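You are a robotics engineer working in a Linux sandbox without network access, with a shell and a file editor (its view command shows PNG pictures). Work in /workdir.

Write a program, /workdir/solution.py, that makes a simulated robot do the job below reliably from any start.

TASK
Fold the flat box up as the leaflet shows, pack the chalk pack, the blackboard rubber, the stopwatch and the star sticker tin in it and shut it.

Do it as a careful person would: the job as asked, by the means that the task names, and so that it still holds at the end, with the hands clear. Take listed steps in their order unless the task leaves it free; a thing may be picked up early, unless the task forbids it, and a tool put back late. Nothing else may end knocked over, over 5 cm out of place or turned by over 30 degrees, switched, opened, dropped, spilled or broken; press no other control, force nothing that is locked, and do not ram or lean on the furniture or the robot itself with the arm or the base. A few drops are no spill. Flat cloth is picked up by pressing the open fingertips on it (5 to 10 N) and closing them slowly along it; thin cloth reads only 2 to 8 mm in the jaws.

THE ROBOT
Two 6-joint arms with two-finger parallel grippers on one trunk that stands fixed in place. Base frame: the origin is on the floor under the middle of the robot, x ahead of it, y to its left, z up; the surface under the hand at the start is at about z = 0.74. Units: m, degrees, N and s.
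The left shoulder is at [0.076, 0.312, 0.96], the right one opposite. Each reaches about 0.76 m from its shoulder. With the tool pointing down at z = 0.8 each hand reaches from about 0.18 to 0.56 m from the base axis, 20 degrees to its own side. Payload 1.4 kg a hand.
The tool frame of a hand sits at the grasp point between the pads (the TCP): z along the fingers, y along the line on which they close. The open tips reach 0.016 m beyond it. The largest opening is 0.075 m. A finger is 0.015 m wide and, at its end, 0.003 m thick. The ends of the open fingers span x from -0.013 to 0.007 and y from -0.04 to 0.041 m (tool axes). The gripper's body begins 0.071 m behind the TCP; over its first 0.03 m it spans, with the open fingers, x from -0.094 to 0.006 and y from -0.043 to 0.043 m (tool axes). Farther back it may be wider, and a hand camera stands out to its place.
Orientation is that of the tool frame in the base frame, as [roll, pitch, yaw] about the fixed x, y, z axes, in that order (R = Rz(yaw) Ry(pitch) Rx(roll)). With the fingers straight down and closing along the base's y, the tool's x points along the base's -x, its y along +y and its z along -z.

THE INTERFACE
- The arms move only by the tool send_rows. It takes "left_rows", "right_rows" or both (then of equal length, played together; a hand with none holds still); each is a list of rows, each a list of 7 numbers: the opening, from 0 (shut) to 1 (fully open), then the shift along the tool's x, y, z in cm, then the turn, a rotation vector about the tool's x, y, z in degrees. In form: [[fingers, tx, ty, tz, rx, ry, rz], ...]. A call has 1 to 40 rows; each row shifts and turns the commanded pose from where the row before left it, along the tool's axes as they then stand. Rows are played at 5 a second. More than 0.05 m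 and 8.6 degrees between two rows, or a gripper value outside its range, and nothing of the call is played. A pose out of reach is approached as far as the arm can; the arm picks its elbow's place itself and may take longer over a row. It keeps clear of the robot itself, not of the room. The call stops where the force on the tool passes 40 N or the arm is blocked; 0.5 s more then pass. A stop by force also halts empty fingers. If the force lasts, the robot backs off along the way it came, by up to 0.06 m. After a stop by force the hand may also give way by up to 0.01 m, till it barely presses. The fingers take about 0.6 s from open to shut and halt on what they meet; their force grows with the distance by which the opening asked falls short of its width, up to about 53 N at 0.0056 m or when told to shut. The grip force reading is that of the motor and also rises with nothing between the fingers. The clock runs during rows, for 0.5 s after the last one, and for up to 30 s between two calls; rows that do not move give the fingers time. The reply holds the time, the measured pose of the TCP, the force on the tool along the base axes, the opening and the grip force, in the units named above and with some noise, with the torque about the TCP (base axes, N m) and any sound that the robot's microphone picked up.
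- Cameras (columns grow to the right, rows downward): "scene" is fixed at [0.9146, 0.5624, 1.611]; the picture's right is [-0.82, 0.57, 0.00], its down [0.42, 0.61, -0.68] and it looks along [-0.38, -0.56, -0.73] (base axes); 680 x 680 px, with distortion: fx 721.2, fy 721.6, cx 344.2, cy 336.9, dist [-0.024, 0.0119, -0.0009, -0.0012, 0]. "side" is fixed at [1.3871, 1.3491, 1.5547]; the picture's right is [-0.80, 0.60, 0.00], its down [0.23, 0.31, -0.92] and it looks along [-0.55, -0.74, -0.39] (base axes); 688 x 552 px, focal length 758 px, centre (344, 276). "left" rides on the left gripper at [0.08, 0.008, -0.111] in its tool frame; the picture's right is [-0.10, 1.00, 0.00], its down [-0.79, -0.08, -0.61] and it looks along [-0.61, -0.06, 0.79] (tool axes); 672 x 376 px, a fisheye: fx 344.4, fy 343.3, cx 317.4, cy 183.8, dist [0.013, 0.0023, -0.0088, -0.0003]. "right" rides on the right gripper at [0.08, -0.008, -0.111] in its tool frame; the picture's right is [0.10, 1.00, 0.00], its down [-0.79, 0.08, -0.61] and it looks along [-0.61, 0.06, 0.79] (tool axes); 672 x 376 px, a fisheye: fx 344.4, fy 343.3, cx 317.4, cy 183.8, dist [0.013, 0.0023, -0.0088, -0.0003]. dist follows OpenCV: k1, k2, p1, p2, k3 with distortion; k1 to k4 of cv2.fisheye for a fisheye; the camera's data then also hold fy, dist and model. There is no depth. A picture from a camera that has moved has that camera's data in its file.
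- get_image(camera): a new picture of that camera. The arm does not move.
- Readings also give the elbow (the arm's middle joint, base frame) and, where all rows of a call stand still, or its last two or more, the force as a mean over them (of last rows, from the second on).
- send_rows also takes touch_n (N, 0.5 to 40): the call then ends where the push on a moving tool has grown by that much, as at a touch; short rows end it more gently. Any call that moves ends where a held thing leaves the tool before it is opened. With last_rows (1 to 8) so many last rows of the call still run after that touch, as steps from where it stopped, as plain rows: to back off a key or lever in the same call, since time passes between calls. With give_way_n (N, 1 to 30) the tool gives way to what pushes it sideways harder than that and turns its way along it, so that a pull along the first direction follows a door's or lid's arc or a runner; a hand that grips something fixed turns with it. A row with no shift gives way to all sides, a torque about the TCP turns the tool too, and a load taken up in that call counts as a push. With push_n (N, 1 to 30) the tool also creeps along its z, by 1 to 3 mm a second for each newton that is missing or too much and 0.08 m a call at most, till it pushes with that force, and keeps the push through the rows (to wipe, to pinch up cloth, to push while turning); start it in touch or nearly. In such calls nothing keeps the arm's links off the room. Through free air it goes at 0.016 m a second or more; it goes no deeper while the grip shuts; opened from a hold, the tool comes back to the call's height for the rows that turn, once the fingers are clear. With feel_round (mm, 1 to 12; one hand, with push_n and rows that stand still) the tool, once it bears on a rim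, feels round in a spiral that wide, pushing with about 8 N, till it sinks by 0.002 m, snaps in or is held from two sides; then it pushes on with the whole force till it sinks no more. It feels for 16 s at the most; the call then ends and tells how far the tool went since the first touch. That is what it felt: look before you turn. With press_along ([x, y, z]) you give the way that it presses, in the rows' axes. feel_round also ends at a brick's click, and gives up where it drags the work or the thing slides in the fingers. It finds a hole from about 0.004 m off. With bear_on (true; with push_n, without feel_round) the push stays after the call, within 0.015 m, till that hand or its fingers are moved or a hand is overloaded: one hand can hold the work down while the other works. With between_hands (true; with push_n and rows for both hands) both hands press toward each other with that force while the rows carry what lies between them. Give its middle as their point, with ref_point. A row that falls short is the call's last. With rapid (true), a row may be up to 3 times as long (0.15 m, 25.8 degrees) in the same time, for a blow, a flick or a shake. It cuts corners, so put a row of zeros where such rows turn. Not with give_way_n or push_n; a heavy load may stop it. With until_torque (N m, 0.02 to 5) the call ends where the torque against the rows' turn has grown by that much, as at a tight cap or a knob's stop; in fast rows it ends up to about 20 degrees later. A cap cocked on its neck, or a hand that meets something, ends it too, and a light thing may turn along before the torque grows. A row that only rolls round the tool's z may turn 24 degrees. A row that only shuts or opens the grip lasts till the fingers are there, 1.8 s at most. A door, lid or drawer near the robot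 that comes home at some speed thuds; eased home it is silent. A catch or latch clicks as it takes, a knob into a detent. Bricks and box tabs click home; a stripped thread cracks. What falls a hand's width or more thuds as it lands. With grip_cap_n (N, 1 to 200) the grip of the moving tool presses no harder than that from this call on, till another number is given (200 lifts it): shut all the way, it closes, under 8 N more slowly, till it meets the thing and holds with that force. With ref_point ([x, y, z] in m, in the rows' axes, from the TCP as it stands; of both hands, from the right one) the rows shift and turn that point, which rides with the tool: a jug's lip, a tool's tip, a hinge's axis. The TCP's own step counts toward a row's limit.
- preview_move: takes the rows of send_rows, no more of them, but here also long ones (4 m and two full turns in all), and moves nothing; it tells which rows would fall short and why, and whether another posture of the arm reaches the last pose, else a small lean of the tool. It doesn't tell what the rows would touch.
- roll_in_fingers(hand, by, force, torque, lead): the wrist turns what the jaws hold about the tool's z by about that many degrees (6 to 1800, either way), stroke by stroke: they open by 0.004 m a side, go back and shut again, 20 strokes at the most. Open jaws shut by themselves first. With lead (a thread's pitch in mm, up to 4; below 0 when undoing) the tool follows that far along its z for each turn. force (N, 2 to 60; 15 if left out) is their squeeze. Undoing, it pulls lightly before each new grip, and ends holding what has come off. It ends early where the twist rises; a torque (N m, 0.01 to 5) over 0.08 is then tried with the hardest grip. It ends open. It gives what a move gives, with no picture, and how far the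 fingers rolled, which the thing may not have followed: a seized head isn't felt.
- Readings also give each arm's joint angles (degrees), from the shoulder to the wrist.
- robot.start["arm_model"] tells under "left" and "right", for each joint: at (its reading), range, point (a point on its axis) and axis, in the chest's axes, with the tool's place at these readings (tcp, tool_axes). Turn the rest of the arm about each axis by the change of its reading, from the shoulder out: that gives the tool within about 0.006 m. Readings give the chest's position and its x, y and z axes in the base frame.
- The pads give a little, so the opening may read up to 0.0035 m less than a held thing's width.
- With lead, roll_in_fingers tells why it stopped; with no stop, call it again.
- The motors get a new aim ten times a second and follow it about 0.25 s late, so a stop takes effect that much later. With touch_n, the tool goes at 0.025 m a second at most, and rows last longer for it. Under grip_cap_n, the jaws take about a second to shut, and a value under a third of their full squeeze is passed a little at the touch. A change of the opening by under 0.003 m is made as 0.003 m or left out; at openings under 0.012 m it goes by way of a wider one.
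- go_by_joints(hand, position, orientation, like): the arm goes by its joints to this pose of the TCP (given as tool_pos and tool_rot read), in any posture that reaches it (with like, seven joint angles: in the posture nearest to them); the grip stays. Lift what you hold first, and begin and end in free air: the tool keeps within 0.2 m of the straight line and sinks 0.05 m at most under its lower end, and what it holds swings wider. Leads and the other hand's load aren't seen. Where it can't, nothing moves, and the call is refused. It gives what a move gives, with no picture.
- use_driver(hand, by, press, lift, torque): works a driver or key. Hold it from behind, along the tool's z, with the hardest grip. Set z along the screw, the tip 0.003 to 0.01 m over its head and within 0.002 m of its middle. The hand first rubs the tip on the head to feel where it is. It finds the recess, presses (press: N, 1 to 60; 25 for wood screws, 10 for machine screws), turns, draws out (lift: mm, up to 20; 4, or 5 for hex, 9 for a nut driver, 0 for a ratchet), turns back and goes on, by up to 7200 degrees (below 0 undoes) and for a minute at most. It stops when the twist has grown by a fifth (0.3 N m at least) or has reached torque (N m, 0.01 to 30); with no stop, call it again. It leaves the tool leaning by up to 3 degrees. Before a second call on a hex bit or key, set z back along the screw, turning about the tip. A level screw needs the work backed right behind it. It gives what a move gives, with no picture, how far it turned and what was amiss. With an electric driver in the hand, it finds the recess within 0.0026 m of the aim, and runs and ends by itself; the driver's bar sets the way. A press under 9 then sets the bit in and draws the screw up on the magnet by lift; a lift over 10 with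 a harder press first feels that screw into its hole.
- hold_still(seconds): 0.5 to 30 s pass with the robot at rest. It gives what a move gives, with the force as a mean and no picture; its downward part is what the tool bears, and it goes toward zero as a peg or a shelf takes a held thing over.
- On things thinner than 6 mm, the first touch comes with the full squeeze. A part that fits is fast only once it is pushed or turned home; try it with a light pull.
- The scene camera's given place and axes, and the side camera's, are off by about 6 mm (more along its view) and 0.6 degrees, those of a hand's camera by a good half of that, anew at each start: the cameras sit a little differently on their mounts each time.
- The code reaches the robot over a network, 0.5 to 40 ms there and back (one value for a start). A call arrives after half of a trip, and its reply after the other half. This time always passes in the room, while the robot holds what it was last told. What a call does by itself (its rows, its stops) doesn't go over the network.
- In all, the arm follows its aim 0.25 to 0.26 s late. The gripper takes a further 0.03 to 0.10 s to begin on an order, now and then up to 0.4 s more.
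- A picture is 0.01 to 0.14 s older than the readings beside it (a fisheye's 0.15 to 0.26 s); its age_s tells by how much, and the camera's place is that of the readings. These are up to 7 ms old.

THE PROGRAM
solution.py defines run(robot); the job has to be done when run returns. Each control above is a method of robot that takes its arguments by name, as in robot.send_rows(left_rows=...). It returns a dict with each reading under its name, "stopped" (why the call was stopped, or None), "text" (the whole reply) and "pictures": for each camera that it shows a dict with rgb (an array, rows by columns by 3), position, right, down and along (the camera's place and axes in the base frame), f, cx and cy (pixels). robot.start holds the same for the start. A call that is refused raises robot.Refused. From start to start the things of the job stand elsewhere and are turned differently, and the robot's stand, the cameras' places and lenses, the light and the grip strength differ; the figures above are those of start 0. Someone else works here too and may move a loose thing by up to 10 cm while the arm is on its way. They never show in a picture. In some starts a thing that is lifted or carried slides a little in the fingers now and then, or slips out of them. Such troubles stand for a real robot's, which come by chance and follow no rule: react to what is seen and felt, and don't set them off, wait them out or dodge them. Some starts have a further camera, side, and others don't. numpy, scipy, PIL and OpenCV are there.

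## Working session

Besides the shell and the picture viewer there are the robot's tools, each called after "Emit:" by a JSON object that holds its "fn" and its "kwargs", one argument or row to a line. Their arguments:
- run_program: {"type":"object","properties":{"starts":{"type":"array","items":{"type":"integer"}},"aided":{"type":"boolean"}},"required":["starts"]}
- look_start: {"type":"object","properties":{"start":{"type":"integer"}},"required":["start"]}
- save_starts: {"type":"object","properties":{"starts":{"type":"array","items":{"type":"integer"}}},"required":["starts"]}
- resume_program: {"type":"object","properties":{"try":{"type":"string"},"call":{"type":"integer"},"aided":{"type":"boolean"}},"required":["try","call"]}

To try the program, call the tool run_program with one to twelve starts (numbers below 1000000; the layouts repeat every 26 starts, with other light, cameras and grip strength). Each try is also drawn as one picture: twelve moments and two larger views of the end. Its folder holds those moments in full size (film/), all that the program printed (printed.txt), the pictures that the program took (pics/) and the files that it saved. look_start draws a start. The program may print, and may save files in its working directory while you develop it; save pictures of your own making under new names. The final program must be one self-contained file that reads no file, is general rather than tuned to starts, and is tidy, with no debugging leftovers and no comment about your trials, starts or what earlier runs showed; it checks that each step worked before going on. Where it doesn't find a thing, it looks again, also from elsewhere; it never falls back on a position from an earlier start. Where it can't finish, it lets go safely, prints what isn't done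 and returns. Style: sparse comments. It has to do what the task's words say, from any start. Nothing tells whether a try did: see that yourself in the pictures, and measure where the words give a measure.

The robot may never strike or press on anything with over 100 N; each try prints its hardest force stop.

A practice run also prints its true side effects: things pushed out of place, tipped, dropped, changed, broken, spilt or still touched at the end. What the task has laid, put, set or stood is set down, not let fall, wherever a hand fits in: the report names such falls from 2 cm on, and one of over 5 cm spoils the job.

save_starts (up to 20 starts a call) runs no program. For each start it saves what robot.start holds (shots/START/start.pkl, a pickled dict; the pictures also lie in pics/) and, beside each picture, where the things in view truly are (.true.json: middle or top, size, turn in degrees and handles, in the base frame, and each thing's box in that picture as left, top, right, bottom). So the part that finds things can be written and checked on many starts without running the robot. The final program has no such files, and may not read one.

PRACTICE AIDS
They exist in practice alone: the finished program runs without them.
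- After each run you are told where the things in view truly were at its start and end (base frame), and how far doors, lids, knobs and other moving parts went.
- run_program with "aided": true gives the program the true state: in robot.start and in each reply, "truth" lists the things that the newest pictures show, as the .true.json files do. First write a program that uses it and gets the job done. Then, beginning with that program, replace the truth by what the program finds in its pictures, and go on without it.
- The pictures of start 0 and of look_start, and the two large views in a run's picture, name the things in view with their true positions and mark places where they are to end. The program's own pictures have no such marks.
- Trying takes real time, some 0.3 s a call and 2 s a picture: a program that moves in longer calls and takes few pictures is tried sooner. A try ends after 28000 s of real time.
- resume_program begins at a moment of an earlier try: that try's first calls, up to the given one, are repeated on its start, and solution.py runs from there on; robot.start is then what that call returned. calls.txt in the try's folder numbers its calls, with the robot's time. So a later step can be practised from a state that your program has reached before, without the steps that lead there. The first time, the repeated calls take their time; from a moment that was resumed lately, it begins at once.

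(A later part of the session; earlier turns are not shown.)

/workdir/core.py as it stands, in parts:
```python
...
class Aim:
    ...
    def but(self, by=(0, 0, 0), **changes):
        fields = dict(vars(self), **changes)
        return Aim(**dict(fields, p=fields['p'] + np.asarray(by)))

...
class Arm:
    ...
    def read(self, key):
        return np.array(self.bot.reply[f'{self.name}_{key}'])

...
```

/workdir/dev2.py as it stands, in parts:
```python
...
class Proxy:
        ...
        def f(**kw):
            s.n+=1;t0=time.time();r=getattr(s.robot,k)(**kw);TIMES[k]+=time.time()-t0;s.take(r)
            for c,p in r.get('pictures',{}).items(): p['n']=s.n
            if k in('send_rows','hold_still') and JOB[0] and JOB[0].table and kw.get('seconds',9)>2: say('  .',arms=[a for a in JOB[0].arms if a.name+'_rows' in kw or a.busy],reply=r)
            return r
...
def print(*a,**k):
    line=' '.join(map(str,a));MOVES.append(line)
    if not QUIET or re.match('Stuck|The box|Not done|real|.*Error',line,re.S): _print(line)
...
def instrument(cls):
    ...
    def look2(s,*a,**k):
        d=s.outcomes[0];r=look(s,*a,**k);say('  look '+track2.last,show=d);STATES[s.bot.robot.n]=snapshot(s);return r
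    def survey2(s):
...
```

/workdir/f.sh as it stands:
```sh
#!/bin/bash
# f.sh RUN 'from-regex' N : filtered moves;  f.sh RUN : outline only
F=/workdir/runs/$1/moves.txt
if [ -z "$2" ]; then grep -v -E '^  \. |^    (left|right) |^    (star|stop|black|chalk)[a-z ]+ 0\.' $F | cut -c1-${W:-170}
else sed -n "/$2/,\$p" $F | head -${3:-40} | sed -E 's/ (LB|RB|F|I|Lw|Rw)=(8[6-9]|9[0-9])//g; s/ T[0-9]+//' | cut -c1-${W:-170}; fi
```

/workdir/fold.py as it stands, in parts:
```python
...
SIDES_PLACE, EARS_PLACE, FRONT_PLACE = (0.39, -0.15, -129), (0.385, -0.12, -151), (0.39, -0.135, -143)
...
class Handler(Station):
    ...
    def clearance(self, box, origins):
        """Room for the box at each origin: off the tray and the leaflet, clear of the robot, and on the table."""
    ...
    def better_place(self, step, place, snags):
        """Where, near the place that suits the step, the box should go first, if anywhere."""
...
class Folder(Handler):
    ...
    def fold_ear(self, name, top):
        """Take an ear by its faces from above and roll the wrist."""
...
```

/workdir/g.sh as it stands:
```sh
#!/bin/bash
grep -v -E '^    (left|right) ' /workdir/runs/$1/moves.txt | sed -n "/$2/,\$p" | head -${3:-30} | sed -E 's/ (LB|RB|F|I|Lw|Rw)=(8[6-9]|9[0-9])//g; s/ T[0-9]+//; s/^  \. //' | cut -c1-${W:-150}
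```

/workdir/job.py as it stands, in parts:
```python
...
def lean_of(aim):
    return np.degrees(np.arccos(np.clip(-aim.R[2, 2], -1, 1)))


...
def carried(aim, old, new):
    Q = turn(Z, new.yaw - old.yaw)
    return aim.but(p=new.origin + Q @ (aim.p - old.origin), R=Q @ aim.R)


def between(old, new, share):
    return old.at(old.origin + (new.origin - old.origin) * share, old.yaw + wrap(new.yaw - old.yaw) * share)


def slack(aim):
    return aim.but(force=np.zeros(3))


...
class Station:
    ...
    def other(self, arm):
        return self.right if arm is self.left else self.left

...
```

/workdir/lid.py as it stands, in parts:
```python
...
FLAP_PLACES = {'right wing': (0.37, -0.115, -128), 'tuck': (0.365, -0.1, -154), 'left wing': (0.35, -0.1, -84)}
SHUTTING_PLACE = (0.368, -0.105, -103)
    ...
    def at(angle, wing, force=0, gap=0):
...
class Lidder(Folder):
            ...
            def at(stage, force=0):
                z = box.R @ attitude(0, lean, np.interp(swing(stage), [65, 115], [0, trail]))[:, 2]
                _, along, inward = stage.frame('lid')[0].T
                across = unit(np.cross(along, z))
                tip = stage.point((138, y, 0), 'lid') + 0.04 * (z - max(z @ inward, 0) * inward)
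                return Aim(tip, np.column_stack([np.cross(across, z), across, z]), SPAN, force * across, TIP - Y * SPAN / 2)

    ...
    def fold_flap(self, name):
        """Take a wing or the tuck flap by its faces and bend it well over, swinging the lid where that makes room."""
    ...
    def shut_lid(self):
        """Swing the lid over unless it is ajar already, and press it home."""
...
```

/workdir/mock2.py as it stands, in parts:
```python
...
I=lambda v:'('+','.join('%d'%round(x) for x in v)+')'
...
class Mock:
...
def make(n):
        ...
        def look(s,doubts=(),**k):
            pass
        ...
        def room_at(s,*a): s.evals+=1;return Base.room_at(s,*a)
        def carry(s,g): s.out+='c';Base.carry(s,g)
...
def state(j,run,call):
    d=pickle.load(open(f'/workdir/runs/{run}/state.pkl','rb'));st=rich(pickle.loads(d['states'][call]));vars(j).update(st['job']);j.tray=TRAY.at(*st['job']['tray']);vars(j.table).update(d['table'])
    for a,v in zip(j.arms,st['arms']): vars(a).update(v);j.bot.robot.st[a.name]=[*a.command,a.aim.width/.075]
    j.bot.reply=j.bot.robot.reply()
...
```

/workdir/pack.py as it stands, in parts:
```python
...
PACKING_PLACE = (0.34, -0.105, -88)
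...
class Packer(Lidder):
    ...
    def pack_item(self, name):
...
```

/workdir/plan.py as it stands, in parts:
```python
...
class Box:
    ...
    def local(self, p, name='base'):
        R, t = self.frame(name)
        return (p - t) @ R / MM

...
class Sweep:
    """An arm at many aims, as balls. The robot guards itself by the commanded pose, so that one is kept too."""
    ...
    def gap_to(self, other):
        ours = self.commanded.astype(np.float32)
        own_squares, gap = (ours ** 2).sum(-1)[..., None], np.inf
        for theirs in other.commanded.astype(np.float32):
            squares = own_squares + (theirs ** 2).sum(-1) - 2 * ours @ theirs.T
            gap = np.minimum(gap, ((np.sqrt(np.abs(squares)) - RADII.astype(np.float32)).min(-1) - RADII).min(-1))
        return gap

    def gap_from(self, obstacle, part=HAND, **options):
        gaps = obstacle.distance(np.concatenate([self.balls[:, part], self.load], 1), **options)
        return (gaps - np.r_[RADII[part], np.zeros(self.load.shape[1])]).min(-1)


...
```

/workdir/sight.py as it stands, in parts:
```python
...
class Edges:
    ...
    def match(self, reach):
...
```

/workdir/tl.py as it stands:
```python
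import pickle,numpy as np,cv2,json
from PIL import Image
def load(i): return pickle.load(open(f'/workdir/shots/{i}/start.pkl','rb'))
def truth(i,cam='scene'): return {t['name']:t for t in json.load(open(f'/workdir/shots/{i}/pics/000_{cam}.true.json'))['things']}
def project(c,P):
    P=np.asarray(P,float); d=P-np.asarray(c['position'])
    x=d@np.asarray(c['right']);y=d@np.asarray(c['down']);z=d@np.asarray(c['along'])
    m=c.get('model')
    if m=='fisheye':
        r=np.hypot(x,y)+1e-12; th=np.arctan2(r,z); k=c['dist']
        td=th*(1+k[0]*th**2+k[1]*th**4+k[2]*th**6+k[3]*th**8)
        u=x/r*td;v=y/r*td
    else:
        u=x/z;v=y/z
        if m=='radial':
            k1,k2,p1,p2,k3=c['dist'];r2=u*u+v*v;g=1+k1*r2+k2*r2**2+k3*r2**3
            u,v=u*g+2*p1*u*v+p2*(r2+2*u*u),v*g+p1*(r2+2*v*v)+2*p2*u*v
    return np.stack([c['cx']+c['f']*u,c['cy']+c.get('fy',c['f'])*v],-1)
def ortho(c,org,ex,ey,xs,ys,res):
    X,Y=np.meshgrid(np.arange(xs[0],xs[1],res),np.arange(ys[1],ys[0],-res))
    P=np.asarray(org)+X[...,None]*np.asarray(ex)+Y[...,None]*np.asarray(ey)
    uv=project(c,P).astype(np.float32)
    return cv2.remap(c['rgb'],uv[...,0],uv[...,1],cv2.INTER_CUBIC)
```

```bash
cd /workdir; grep -h -E '^    (left|right) [a-z]' runs/08[0-2]*/moves.txt | cut -c1-260 | head -30; sed -i 's/(left|right) /(left|right) [-0-9]/' g.sh f.sh; grep -B5 -m1 '#381' runs/082_start5/moves.txt | cut -c1-80;grep -B4 -m1 '#390' runs/082_start10/moves.txt | cut -c1-80
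```

```text
    right hand : row 1, 2, 3, 4 (row 1:  meet the robot's body [('(60,9,143,5,103,-62)', -5, 21)] ['(40,58,67,53,91,70)', '(59,11,142,4,103,-63)']
    right hand : row 4 (row 4:  meet the robot's body [('(41,12,139,29,75,-69)', -3, 50)] ['(43,35,115,16,89,71)', '(41,11,138,31,75,-69)']
    right hand : row 1 (row 1:  meet the robot's body [('(31,5,147,19,87,99)', -9, 28)] ['(43,55,73,53,90,78)', '(31,5,147,19,87,99)']
    right hand : row 1 (row 1:  meet the robot's body [('(31,5,147,19,87,99)', -10, 28)] ['(43,55,74,52,90,78)', '(31,5,147,19,87,99)']
    right hand : row 1 (row 1:  meet the robot's body [('(30,5,146,19,87,98)', -7, 27)] ['(43,55,73,52,90,78)', '(30,5,146,19,87,98)']
    right hand : row 2, 3, 4 (row 2:  meet the robot's body [('(51,11,133,31,77,-72)', -1, 44)] ['(28,37,121,5,64,63)', '(51,9,132,34,77,-72)']
    right hand : row 3, 4 (row 3:  meet the robot's body [('(51,14,133,26,79,-60)', -3, 41)] ['(28,37,122,4,64,62)', '(51,12,132,29,79,-60)']
    right hand : row 2, 3, 4 (row 2:  meet the robot's body [('(53,13,131,27,79,-54)', 0, 42)] ['(27,37,122,5,64,61)', '(53,11,130,30,79,-54)']
    right hand : row 1, 2, 3, 4 (row 1:  meet the robot's body [('(60,19,122,39,90,-49)', -3, 81)] ['(25,38,124,-5,53,33)', '(60,17,121,42,90,-49)']
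    right hand : row 3, 4 (row 3:  meet the robot's body [('(53,15,131,25,79,-54)', -4, 41)] ['(26,36,123,4,64,60)', '(53,13,130,28,79,-54)']
    right hand : row 1, 2, 3, 4 (row 1:  meet the robot's body [('(54,11,130,33,78,-67)', -4, 48)] ['(26,36,124,4,64,60)', '(54,10,129,35,78,-67)']
    right hand : row 3, 4 (row 3:  meet the robot's body [('(51,16,129,30,74,-75)', -4, 58)] ['(36,35,131,-27,82,36)', '(51,15,128,33,74,-75)']
    right hand : row 4 (row 4:  meet the robot's body [('(50,19,129,26,74,-66)', 0, 51)] ['(36,35,130,-26,82,36)', '(50,17,128,29,74,-66)']
    right hand : row 3, 4 (row 3:  meet the robot's body [('(51,16,130,32,73,-82)', -6, 61)] ['(36,35,130,-26,82,36)', '(51,14,129,34,73,-82)']
    right hand : row 2, 3, 4 (row 2:  meet the robot's body [('(58,10,141,5,100,-59)', -3, 33)] ['(38,59,65,55,87,64)', '(58,10,141,5,100,-59)']
    right hand : row 2, 3, 4 (row 2:  meet the robot's body [('(58,10,142,4,99,-60)', -8, 34)] ['(38,59,67,55,87,65)', '(58,10,142,4,99,-60)']
  . #374 d(-4,4)+1 B=4 |r (107,-25,26) F(1,-2,6) w2
  . #376 d(-4,4)+1 B=4 |r (106,-24,83) F(-3,1,-3) w30
  look v2 s0.77 #379 t442 d(-11,6)+1 B=0/4
    right 7 31 6
    right 7 31 6
  . #381 d(-11,6)+1 Ls=96 B=4 |l (-69,-172,77) F(1,-2,2) w0
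  . #385 d(9,-3)+0 RF=-28 |r (99,-25,84) F(1,1,-4) w30
  look v2 s0.86 #388 t466 d(5,-6)+0 RF=-13/-28
    right 13 23 9
    right 13 23 9
  . #390 d(5,-6)+0 RF=-28 |l (-61,-172,78) F(0,-4,1) w0
```

```bash
cd /workdir; export OMP_NUM_THREADS=1 OPENBLAS_NUM_THREADS=1; cat > dbg1.py <<'E'
import sys;a=sys.argv[1:];sys.argv=['','']
from mock2 import *
import mock2
for run,call,stepf,place in (('082_start10',354,lambda j:j.fold_ear('right front ear',140),EARS_PLACE),('082_start5',311,lambda j:j.fold_ear('right front ear',140),EARS_PLACE)):
    j=make(int(run.split('start')[1]));state(j,run,call)
    g=j.better_place(lambda:stepf(j),place,0);print(run,I([*j.box.origin[:2]*1000,j.box.yaw]),'->',I([*g.origin[:2]*1000,g.yaw]))
    haul=j.haul
    def h(arm,goal):
        grip=slack(arm.aim);stages=[between(j.box,goal,t) for t in np.linspace(0,1,9)]
        path=[carried(grip,j.box,s).but(.004*Z) for s in stages];sw=Sweep(arm,path)
        print(arm.name,I(j.box.local(grip.p)),'lean',round(lean_of(grip)),'own',I(sw.room*1000),'around',[I(sw.gap_from(t)*1000) for t in j.around],'other',I(1000*sw.gap_to(Sweep(j.other(arm),[j.other(arm).aim]))),I(np.degrees(arm.q)))
        haul(arm,goal)
    j.haul=h;j.carry(g);print(I([*j.box.origin[:2]*1000,j.box.yaw]))
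E
python dbg1.py
```

```text
082_start10 (386,-164,231) -> (385,-170,-142)
right (101,-25,28) lean 1 own (46,44,43,42,41,40,39,38,37) around ['(433,433,433,434,435,435,436,437,438)', '(236,236,236,236,236,236,236,236,236)'] other (426,425,423,420,417,414,411,408,405) (9,21,129,33,89,49)
(385,-170,218)
082_start5 (363,-194,226) -> (365,-130,-148)
right (103,-25,28) lean 3 own (23,22,21,20,20,20,20,21,22) around ['(318,326,334,342,350,358,366,374,382)', '(266,262,256,250,245,239,233,227,221)'] other (441,436,426,414,401,389,377,365,353) (3,13,141,22,89,44)
(365,-130,212)
```

```bash
cd /workdir; export OMP_NUM_THREADS=1 OPENBLAS_NUM_THREADS=1; sed -i "s/say('  look '+track2.last,show=d)/say('  look '+track2.last+' '+I([*s.box.origin[:2]*1000,wrap(s.box.yaw)]),show=d)/" dev2.py; cat > places.py <<'E'
import sys,pickle,re,numpy as np
run=sys.argv[1];d=pickle.load(open(f'/workdir/runs/{run}/state.pkl','rb'))['states']
for l in open(f'/workdir/runs/{run}/moves.txt'):
    m=re.match(r'  look.* #(\d+) t(\d+)',l)
    if m:
        b=pickle.loads(d[int(m[1])])['job']['box'];print(f' #{m[1]}({b[1][0]*1000:.0f},{b[1][1]*1000:.0f},{(b[2]+180)%360-180:.0f})',end='')
    elif not l.startswith(' '): print('\n'+l.split(' at ')[0],end=':')
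    elif re.match(r'    [a-z]+ [a-z]',l) and not re.match('    (star|stop|black|chalk)',l): print(' !'+l.strip()[:22],end='')
E
for s in 9 19 0 6; do python places.py 082_start$s | sed 's/folding //;s/ the / /g'; echo; done
```

```text
survey (357,-249,226) #84 t104 d(-13,4)+1
:
lifting blank: #107(388,-155,-130) #135(398,-144,-131)
up right side: #169(399,-145,-131)
up left side: #186(388,-150,-129) #199(389,-149,-129) #231(389,-150,-129)
in right front ear: #248(371,-130,-148) #265(382,-131,-148) !right hand : row 3, 4  #305(383,-132,-148) !right hand : row 4 (ro #343(387,-132,-149) #360(382,-134,-148) !right hand : row 3, 4  #402(384,-134,-149) #435(386,-140,-149)
in left front ear: #446(387,-143,-149) #471(384,-142,-149) #499(382,-142,-148)
in right back ear: #534(385,-144,-148)
in left back ear: #551(393,-122,-151) #579(392,-126,-152)
starting front wall: #609(394,-121,-153)
locking front wall: !right hand : row 2, 3, #695(393,-122,-151) !right hand : row 2, 3, #771(393,-121,-150)
up back wall: #790(387,-115,-124) #820(380,-115,-125)
in right wing: #859(379,-113,-125)
in tuck: #878(381,-116,-147) #897(381,-116,-147) #916(382,-117,-148) #935(382,-116,-147) #954(382,-115,-147) #973(382,-115,-147) #992(382,-115,-147) #1020(384,-111,-145)
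creasing tuck: #1056(382,-107,-144) #1075(383,-114,-147) #1094(383,-114,-147) #1113(383,-114,-147) #1132(383,-112,-147) #1151(384,-112,-147) #1170(384,-112,-147) #1189(383,-112,-147) #1223(382,-107,-147) #1259(380,-103,-146)
in left wing: #1278(342,-161,-92) #1297(339,-169,-98) #1316(340,-177,-92) #1335(339,-169,-95) #1354(340,-170,-92) #1373(341,-180,-92) !no room for arms #1382(340,-181,-92) !no room for arms #1391(340,-182,-92) #1410(342,-179,-92) !no room for arms #1419(341,-180,-92) !no room for arms #1428(341,-181,-92)
Stuck at: in left wing. Not done: folding its lid, packing it, shutting it.
:
real s 2760 cpu 195  lb:d ls:c rfe:ccc!!! lfe:! lbe:c fw:! bw:c t:ccccccc ct:ccccccc!! lw:ccccccc!!!:

survey (452,-50,227) #84 t109 d(10,4)-1
:
lifting blank: #107(405,-139,-125) #135(412,-128,-125)
up right side: #169(411,-128,-125)
up left side: #203(410,-128,-125)
in right front ear: #220(383,-125,-151) #247(384,-127,-151) #280(385,-125,-151)
in left front ear: #312(385,-126,-151) #340(385,-127,-151)
in right back ear: #370(385,-129,-151)
in left back ear: #387(381,-121,-154) #415(379,-122,-155)
starting front wall: #432(389,-138,-143) #462(391,-136,-144)
locking front wall: #535(391,-138,-143)
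up back wall: #556(389,-119,-124) #586(387,-118,-126)
in right wing: #629(387,-117,-126)
in tuck: #648(364,-100,-154) #683(364,-100,-153)
creasing tuck: #730(364,-101,-153)
in left wing: #749(352,-100,-84) #794(349,-96,-84)
packing star sticker tin: #830(348,-100,-84)
packing stopwatch: #866(349,-100,-84)
packing blackboard rubber: #904(348,-98,-84) #942(348,-98,-84)
packing chalk pack: #978(347,-99,-84)
shutting lid: #1032(371,-100,-101) #1051(370,-102,-102) #1062(370,-102,-102) #1079(368,-102,-102) #1098(367,-102,-103) #1118(369,-102,-102) #1143(340,-82,-105) #1152(332,-68,-105) !the box has moved #1161(328,-57,-104) #1181(316,-63,-103) !the box has moved #1188(313,-63,-104) #1223(312,-63,-104) #1240(365,-101,-103) #1276(368,-97,-106)
Stuck at: shutting lid. Not done: shutting it.
:
real s 2690 cpu 178  lb:d rfe:c! lfe:! lbe:c fw:c bw:c t:c lw:c br:s! cp:s sl:ccccc!!!!:

survey (303,-118,225) #84 t110 d(-6,4)+1
:
lifting blank: #107(371,-135,-131) #130(371,-137,-131) #153(372,-136,-131) #181(380,-125,-131)
up right side: #215(380,-123,-131)
up left side: #249(382,-124,-131)
in right front ear: #266(384,-123,-152) #293(387,-122,-152) #321(388,-121,-151)
in left front ear: #350(389,-122,-151) #380(387,-121,-152)
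in right back ear: #410(390,-122,-151)
in left back ear: #440(389,-122,-152)
starting front wall: #470(390,-120,-152)
locking front wall: !right hand : row 1, 2, #546(390,-122,-151) #631(399,-129,-149)
up back wall: #652(388,-120,-125) #682(385,-120,-126)
in right wing: #714(385,-122,-125)
in tuck: #735(365,-100,-154) #763(365,-101,-153)
creasing tuck: #799(367,-101,-153)
in left wing: #818(363,-109,-81) #837(346,-88,-81) #850(350,-78,-84) !the box has moved #863(352,-75,-84) #882(344,-108,-81) #921(343,-98,-82)
packing star sticker tin: !the fingers are empty #947(343,-99,-81) !the star sticker tin h #965(343,-100,-81) #986(342,-105,-88) !the star sticker tin h #1004(342,-106,-88) !the star sticker tin h #1022(342,-106,-88) #1043(343,-105,-88) !the star sticker tin h #1061(344,-105,-88) !the fingers are empty #1087(344,-104,-88) #1108(343,-103,-88) #1144(344,-104,-88)
packing stopwatch: #1168(343,-104,-88) #1204(343,-105,-88)
packing blackboard rubber: #1237(344,-104,-88) #1273(343,-104,-88)
packing chalk pack: #1309(343,-104,-88)
shutting lid: #1363(349,-103,-99)
Stuck at: box is out of sight. Not done: shutting it.
:
real s 3029 cpu 222  lb:ddd rfe:c! lfe:! fw:! bw:c t:c lw:ccc! sst:ccc!!!!!! ps:! br:s! cp:s sl:c:

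survey (341,-204,286) #84 t108 d(-6,-1)+1
:
lifting blank: #107(354,-194,-85) #130(364,-182,-95) #153(374,-173,-107) #176(384,-159,-121) #204(393,-148,-122)
up right side: #238(392,-146,-122)
up left side: #272(390,-147,-122)
in right front ear: #289(382,-153,-151) #321(381,-154,-151) #354(384,-155,-151)
in left front ear: #386(386,-155,-151) #397(384,-155,-150) #423(385,-157,-151)
in right back ear: #453(386,-157,-150)
in left back ear: #470(350,-123,-151) #503(350,-124,-151)
starting front wall: #520(385,-136,-143) #550(385,-136,-143) #561(385,-135,-143) #589(385,-135,-143) #600(386,-135,-143) #628(386,-135,-143) #639(386,-133,-143) #672(387,-134,-142)
locking front wall: #745(388,-136,-142)
up back wall: #764(386,-118,-124) #794(380,-120,-126)
in right wing: #829(378,-117,-126)
in tuck: #848(358,-96,-154) #887(357,-93,-152)
creasing tuck: #930(354,-89,-152)
in left wing: #949(351,-105,-87) #992(350,-103,-87)
packing star sticker tin: #1028(353,-105,-87)
packing stopwatch: #1064(351,-105,-87)
packing blackboard rubber: #1100(352,-105,-87)
packing chalk pack: #1136(352,-105,-87)
shutting lid: #1155(339,-96,-111) #1168(337,-95,-111)
Stuck at: box is out of sight. Not done: shutting it.
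:
real s 2818 cpu 244  lb:dddd rfe:c! lfe:! lbe:c fw:c!!! bw:c t:c lw:c sl:c:
```

```bash
cd /workdir; export OMP_NUM_THREADS=1 OPENBLAS_NUM_THREADS=1; python - <<'E'
import re
s=open('dbg1.py').read()
s=re.sub(r"in \(\('082_start10'.*\)\):","in (('082_start9',878,lambda j:j.fold_flap('tuck'),FLAP_PLACES['tuck']),('082_start9',1278,lambda j:j.fold_flap('left wing'),FLAP_PLACES['left wing']),('082_start19',1032,lambda j:j.shut_lid(),SHUTTING_PLACE),('082_start0',818,lambda j:j.fold_flap('left wing'),FLAP_PLACES['left wing']),('082_start0',965,lambda j:j.pack_item('star sticker tin'),PACKING_PLACE)):",s)
s=s.replace("    haul=j.haul","    print(' room here',round(1000*j.room_at(j.box,lambda:stepf(j))),'clear here/place',I(1000*j.clearance(j.box,j.box.origin[None])),I(1000*j.clearance(j.box.at(j.box.origin,place[2]),np.array([[*place[:2],.74]]))),'tray',I([*j.tray.origin[:2]*1000,j.tray.yaw]),{k:round(j.box.angles[k]) for k in('back','lid','tuck')})\n    haul=j.haul")
s=s.replace("place,0);","place,0) or j.box;")
open('dbg1.py','w').write(s)
E
python dbg1.py; ./g.sh 082_start9 '#878' 10
```

```text
082_start9 (381,-116,213) -> (385,-120,-148)
 room here 10 clear here/place (1) (-31) tray (606,71,45) {'back': 43, 'lid': 3, 'tuck': 0}
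left (-75,-83,24) lean 0 own (30,29,29,29,29,29,28,28,28) around ['(257,257,257,258,258,258,259,259,259)', '(66,66,66,65,65,65,65,65,65)'] other (279,279,279,278,278,278,277,277,277) (45,50,80,51,87,-103)
(385,-120,212)
082_start9 (342,-161,268) -> (350,-170,-99)
 room here -31 clear here/place (-9) (-41) tray (606,71,45) {'back': 13, 'lid': 35, 'tuck': 106}
left (-75,-83,24) lean 0 own (56,57,58,60,61,62,62,62,61) around ['(416,414,411,409,406,403,401,398,396)', '(213,210,208,205,203,200,198,195,193)'] other (141,142,143,145,146,147,148,150,151) (63,55,70,55,87,-31)
(350,-170,261)
082_start19 (371,-100,259) -> (368,-105,-103)
 room here -87 clear here/place (31) (33) tray (657,212,-45) {'back': 34, 'lid': 5, 'tuck': 103}
left (-75,-83,24) lean 0 own (68,68,68,67,67,67,66,66,66) around ['(388,388,389,389,389,389,390,390,390)', '(244,244,244,245,245,245,245,245,245)'] other (195,195,194,194,193,193,192,192,192) (57,44,89,44,88,-46)
(368,-105,257)
082_start0 (363,-109,279) -> (340,-90,-81)
 room here -76 clear here/place (36) (30) tray (614,167,42) {'back': 36, 'lid': 5, 'tuck': 104}
left (-75,-83,24) lean 0 own (61,58,55,53,50,47,44,41,38) around ['(432,436,440,443,447,451,454,458,462)', '(249,250,252,253,254,255,256,258,259)'] other (161,160,160,160,160,160,160,160,160) (61,50,80,50,91,-19)
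(340,-90,279)
082_start0 (343,-100,279) -> (343,-100,279)
 room here 10 clear here/place (26) (26) tray (613,167,42) {'back': 34, 'lid': 3, 'tuck': 105}
left (-75,-83,24) lean 0 own (42,42,42,42,42,42,42,42,42) around ['(452,452,452,452,452,452,452,452,452)', '(259,259,259,259,259,259,259,259,259)'] other (155,155,155,155,155,155,155,155,155) (63,46,86,47,91,-17)
(343,-100,279)
  look v3 s0.83 #878 t1247 d(-12,1)+1
#880 d(-12,1)+1 |l (-77,-83,88) F(-1,4,-1) w36
#882 d(-12,1)+1 |r (207,239,205) F(-2,0,-1) w40
#886 d(-12,1)+1 |l (-77,-85,24) F(0,0,1) w36
#888 d(-13,-2)+2 B=40 |l (-76,-86,22) F(-1,1,2) w9
#890 d(-11,-5)+2 B=40 |l (-76,-88,21) F(0,0,5) w9
#892 d(-11,-5)+1 |l (-77,-84,77) F(-1,0,-2) w30
  look v3 s0.83 #897 t1262 d(-12,1)+0
#899 d(-12,1)+0 |l (-77,-86,85) F(-1,5,0) w36
#901 d(-12,1)+0 |r (206,240,206) F(-1,1,0) w40
```

```bash
cd /workdir; W=130 ./g.sh 082_start6 '#520' 22; ./f.sh 082_start6 | grep -E '#(589|628|672)'; echo; W=130 ./g.sh 082_start0 '#470' 60 | tail -34 | cut -c1-130
```

```text
  look v2 s0.82 #520 t778 d(0,-7)+2
#522 d(0,-7)+2 |l (0,-126,70) F(-1,1,3) w0
#524 d(0,-7)+2 |r (102,30,100) F(3,-4,0) w40
#528 d(0,-7)+1 |l (7,-119,5) F(-1,-3,11) w0
#530 d(0,-7)+1 |l (3,-120,3) F(0,-1,19) w0
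#532 d(0,-7)+1 |l (3,-121,2) F(1,0,18) w0 |r (104,21,28) F(-1,1,2) w40
#534 d(0,-7)+1 |l (3,-121,2) F(1,0,19) w0 |r (103,20,28) F(-1,0,2) w2
#536 d(1,-39)+2 tilt51 LF=86 F=51 |l (3,-121,2) F(0,0,18) w0 |r (102,-39,102) F(3,2,1) w2
#537 d(1,-39)+2 tilt51 LF=86 F=51 |l (3,-121,2) F(1,-2,19) w0 |r (102,-39,102) F(4,2,0) w2
#539 d(0,-12)+1 tilt21 |l (3,-121,2) F(1,-1,18) w0 |r (102,6,64) F(3,-3,0) w2
#541 d(0,-12)+1 tilt21 |l (6,-158,74) F(0,5,-2) w0 |r (102,6,64) F(3,-1,1) w2
#543 d(-1,-6)+1 |r (103,21,28) F(3,-4,2) w2
#545 d(-1,-6)+1 |r (102,47,76) F(-1,-1,-2) w30
  look v3 s0.75 #550 t809 d(-1,-6)+1 F=1/20
#552 d(-1,-6)+1 F=20 |l (0,-127,72) F(1,-5,3) w0
#554 d(-1,-6)+1 F=20 |r (103,8,100) F(-2,3,-1) w40
  look v3 s0.75 #561 t816 d(-1,-5)+1 F=1/20
#563 d(-1,-5)+1 F=20 |l (1,-125,73) F(0,-4,0) w0
#565 d(-1,-5)+1 F=20 |r (103,9,100) F(-2,2,-2) w40
#567 d(0,-6)+2 |l (6,-112,5) F(1,-3,6) w0
#569 d(0,-6)+2 |l (2,-113,3) F(0,-5,24) w0
#571 d(0,-6)+2 |l (3,-113,2) F(-1,-5,24) w0 |r (104,2,27) F(0,1,1) w40
  look v3 s0.76 #589 t842 d(0,-6)+2 F=2/21
  look v3 s0.76 #628 t875 d(-1,-7)+1 F=-1/21
  look v3 s0.77 #672 t915 d(0,-6)+1 F=21/21?

#522 d(-6,3)+1 |l (-41,-83,4) F(-3,5,1) w8 |r (3,50,1) F(2,-1,19) w0
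#524 d(-6,3)+1 |l (-41,-83,4) F(-2,5,2) w8 |r (3,48,85) F(0,0,-1) w0
#526 d(-6,1)+1 |l (-41,-85,4) F(-2,4,2) w8 |r (95,119,202) F(0,0,-1) w0
#528 d(-6,1)+1 |l (-41,-85,4) F(-1,4,2) w8 |r (87,-83,201) F(-5,-3,2) w0
#530 d(-6,1)+1 |l (-41,-85,4) F(-3,5,2) w8 |r (88,-83,92) F(0,-1,3) w0
#532 d(-7,1)+1 |l (-41,-85,4) F(-2,4,1) w8 |r (84,-83,56) F(7,0,18) w0
    right hand : row 1, 2, 3, 4 (row 1:  meet the robot's body [('(60,9,143,5,103,-62)', -5, 21)] ['(40,58,67,53,91,70)', '(59,11,
#535 d(-8,1)+1 |l (-42,-86,48) F(1,-3,-2) w20 heard: click, click
#537 d(-8,1)+1 |l (-41,-87,117) F(1,-2,-2) w20
#539 d(-8,1)+1 |r (101,-80,93) F(-3,1,-2) w13
#541 d(-8,1)+1 |r (101,-81,118) F(1,0,-2) w13
  look v3 s0.76 #546 t798 d(-8,2)+0 Ls=89/90 Rs=90/90 LF=90/90 RF=90/90 F=80/89/90
#548 d(-8,2)+0 |l (-46,-172,137) F(-3,6,0) w62
#550 d(-8,2)+0 |r (2,49,74) F(7,-3,1) w0
#554 d(-8,2)+0 |r (2,51,3) F(-2,0,6) w0
#556 d(-8,2)+0 |r (3,51,1) F(-2,0,20) w0
#558 d(-8,2)+0 |l (-47,-139,85) F(0,1,2) w62 |r (3,51,1) F(0,0,19) w0
#560 d(-8,2)+0 |l (-44,-86,100) F(2,-5,0) w62 |r (3,51,1) F(-1,0,18) w0
#562 d(-8,2)+0 |l (-40,-88,92) F(2,-6,0) w62 |r (3,51,1) F(-1,0,18) w0
#564 d(-8,2)+0 |l (-41,-71,91) F(1,-4,2) w62 |r (3,51,1) F(-1,0,19) w0
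#566 d(-8,2)+0 |l (-39,-72,74) F(2,-5,0) w62 |r (3,51,1) F(-1,1,20) w0
#568 d(-8,2)+0 |l (-40,-68,60) F(2,-8,0) w62 |r (3,51,1) F(0,-1,20) w0
#570 d(-8,2)+0 |l (-39,-65,49) F(3,-7,2) w56 |r (3,51,1) F(-1,0,20) w0
#572 d(-8,2)+0 |l (-39,-55,43) F(2,-7,1) w46 |r (3,51,1) F(-1,0,19) w0
#574 d(-8,2)+0 |l (-39,-47,43) F(2,-7,0) w43 |r (3,51,1) F(0,0,19) w0
#576 d(-8,2)+0 |l (-39,-53,37) F(2,-10,1) w36 |r (3,51,1) F(-1,-1,20) w0
#578 d(-8,2)+0 |l (-39,-57,31) F(2,-9,1) w31 |r (3,51,1) F(-1,-1,19) w0
#580 d(-8,2)+0 |l (-40,-58,8) F(-2,5,0) w31 |r (3,51,1) F(1,-1,18) w0
#582 d(-8,2)+0 |l (-41,-89,3) F(-2,7,0) w12 |r (3,51,1) F(-1,1,19) w0
#584 d(-8,2)+0 |l (-41,-84,2) F(-1,6,1) w8 |r (3,51,1) F(-1,-1,18) w0
#586 d(-8,2)+0 |l (-41,-91,4) F(3,-6,2) w13 |r (3,51,1) F(-1,1,20) w0
#588 d(-8,2)+0 |l (-41,-84,4) F(-3,6,1) w8 |r (3,51,1) F(-1,0,19) w0
#590 d(-8,2)+0 |l (-41,-84,4) F(-2,6,2) w8 |r (3,50,85) F(1,-1,-1) w0
#592 d(-8,2)+0 |l (-41,-84,4) F(-3,5,2) w8 |r (126,9,168) F(-3,3,0) w0
```

```bash
cd /workdir; grep -v -E '^    (left|right) [-0-9]' runs/082_start0/moves.txt | sed -n '/#921/,/#1004/p' | sed -E 's/^  \. //; s/ (B|lid|tk|Lw|Rw)=[0-9]+//g' | cut -c1-110 | head -48; cat runs/082_start0/printed.txt | tail -12 | cut -c1-250
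```

```text
  look v4 s0.80 #921 t1283 d(3,5)+1 LF=93/90 F=86/90/32/5/69
packing the star sticker tin at (343,-98,278)
#923 d(3,5)+1 F=90 T80 |l (-363,75,208) F(1,2,0) w40
#925 d(3,5)+1 F=90 T80 |r (173,-6,202) F(-1,5,2) w30
    star sticker tin 0.63
    stopwatch 0.82
    blackboard rubber 0.73
    chalk pack 0.86
    star sticker tin 7 44
#928 d(3,5)+1 F=90 T80 |l (-251,345,78) F(1,2,0) w70
#930 d(3,5)+1 |r (324,-56,203) F(3,4,0) w30
    star sticker tin 0.37
#934 d(3,5)+1 |l (-243,352,55) F(-1,-3,0) w70
#936 d(3,5)+1 |l (-220,376,25) F(-3,-10,1) w70
#938 d(3,5)+1 |l (-219,378,28) F(-2,-2,2) w0
    the fingers are empty
#940 d(3,5)+1 |l (-240,356,61) F(3,11,-1) w13
#942 d(3,5)+1 |l (-241,355,119) F(0,-1,-3) w13
  look v3 s0.75 #947 t1310 d(1,6)+0
#949 d(1,6)+0 |l (-364,77,209) F(3,5,2) w13
#951 d(1,6)+0 |r (323,-56,202) F(1,2,0) w30
    star sticker tin 0.63
    stopwatch 0.82
    blackboard rubber 0.73
    chalk pack 0.86
    star sticker tin 7 44
#954 d(1,6)+0 |l (-229,351,75) F(-2,-5,2) w70
#956 d(1,6)+0 |r (323,-56,202) F(1,2,0) w30
    star sticker tin 0.28
    the star sticker tin has moved
#960 d(1,6)+0 |l (-237,329,105) F(4,8,-1) w75
#962 d(1,6)+0 |l (-238,329,123) F(0,-2,-2) w75
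  look v2 s0.76 #965 t1327 d(1,6)+0
#967 d(1,6)+1 |l (-211,15,207) F(0,2,0) w75
#969 d(1,6)+1 |l (-74,-82,90) F(-6,-1,1) w36
#971 d(1,6)+1 |r (322,-56,202) F(1,2,0) w30
#975 d(1,6)+1 |l (-74,-83,27) F(3,0,1) w36
#977 d(1,9)+0 |l (-75,-83,26) F(0,1,2) w9
#979 d(2,8)+1 |l (-73,-83,25) F(5,3,6) w9
#981 d(2,8)+1 |l (-74,-82,80) F(-4,-2,-2) w30
  look v3 s0.77 #986 t1346 d(2,6)+1 LF=94/90 F=86/90
#988 d(2,6)+1 |l (-376,35,207) F(2,4,1) w30
#990 d(2,6)+1 |r (321,-18,202) F(0,2,-1) w30
    star sticker tin 0.63
    stopwatch 0.82
    blackboard rubber 0.72
    chalk pack 0.85
    star sticker tin 7 44
Stuck at: the box is out of sight. Not done: shutting it.
real s 3029 cpu 222  lb:ddd rfe:c! lfe:! fw:! bw:c t:c lw:ccc! sst:ccc!!!!!! ps:! br:s! cp:s sl:c
```

```bash
cd /workdir; ls runs/082_start0/pics | grep -E '^0?9[2-6]|^1[01]' | head -30 | tr '\n' ' '; grep -n -E '^ *(932|958) ' runs/082_start0/calls.txt | cut -c1-200; ls runs/082_start0/pics | wc -l;  ls runs/082_start0/pics | tail -5
```

```text
092_right.json 092_right.png 096_right.json 096_right.png 1003_left.json 1003_left.png 1008_scene.json 1008_scene.png 100_scene.json 100_scene.png 1010_right.json 1010_right.png 1018_left.json 1018_left.png 1027_scene.json 1027_scene.png 1029_left.json 1029_left.png 1031_right.json 1031_right.png 1036_scene.json 1036_scene.png 1042_left.json 1042_left.png 1047_scene.json 1047_scene.png 1049_right.json 1049_right.png 1054_scene.json 1054_scene.png 932:932 1296.2 s get_image
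958:958 1320.6 s get_image
450
990_left.png
992_right.json
992_right.png
997_scene.json
997_scene.png
```

```bash
cd /workdir; ls runs/082_start0/pics | grep -E '^9[2-6].*png' | tr '\n' ' '; python - <<'E'
import cv2,numpy as np,glob
fs=[glob.glob(f'runs/082_start0/pics/{n}_*.png')[0] for n in(932,958)]
cv2.imwrite('v/a.png',np.hstack([cv2.imread(f) for f in fs]))
E
```

```text
923_scene.png 925_left.png 927_right.png 935_right.png 953_scene.png 955_left.png 957_right.png 962_scene.png 966_right.png Traceback (most recent call last):
  File "<stdin>", line 2, in <module>
IndexError: list index out of range
```

View /workdir/v/a.png

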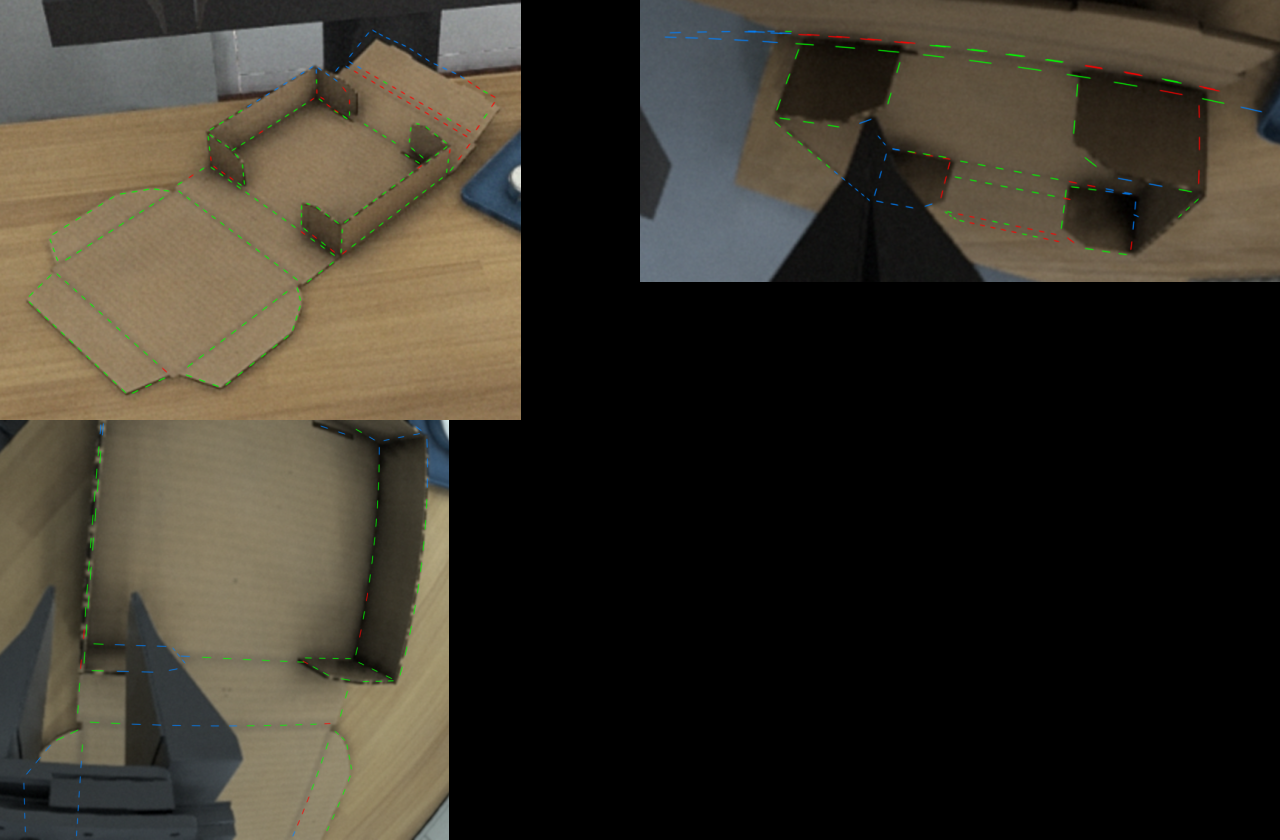

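```bash
cd /workdir; python - <<'E'
import cv2,numpy as np,glob,re
fs=sorted(glob.glob('runs/082_start0/pics/*.png'),key=lambda f:int(f.split('/')[-1].split('_')[0]))
calls=[int(l.split()[0]) for l in open('runs/082_start0/calls.txt') if 'get_image' in l]
fs=[f for f in fs if not f.split('/')[-1].startswith('000')]
print(len(fs),len(calls));m=dict(zip(calls,fs));print(m[932],m[958])
cv2.imwrite('v/a.png',np.hstack([cv2.resize(cv2.imread(m[n]),None,fx=.7,fy=.7) for n in(932,958)]))
E
```

```text
221 221
runs/082_start0/pics/977_left.png runs/082_start0/pics/1003_left.png
```

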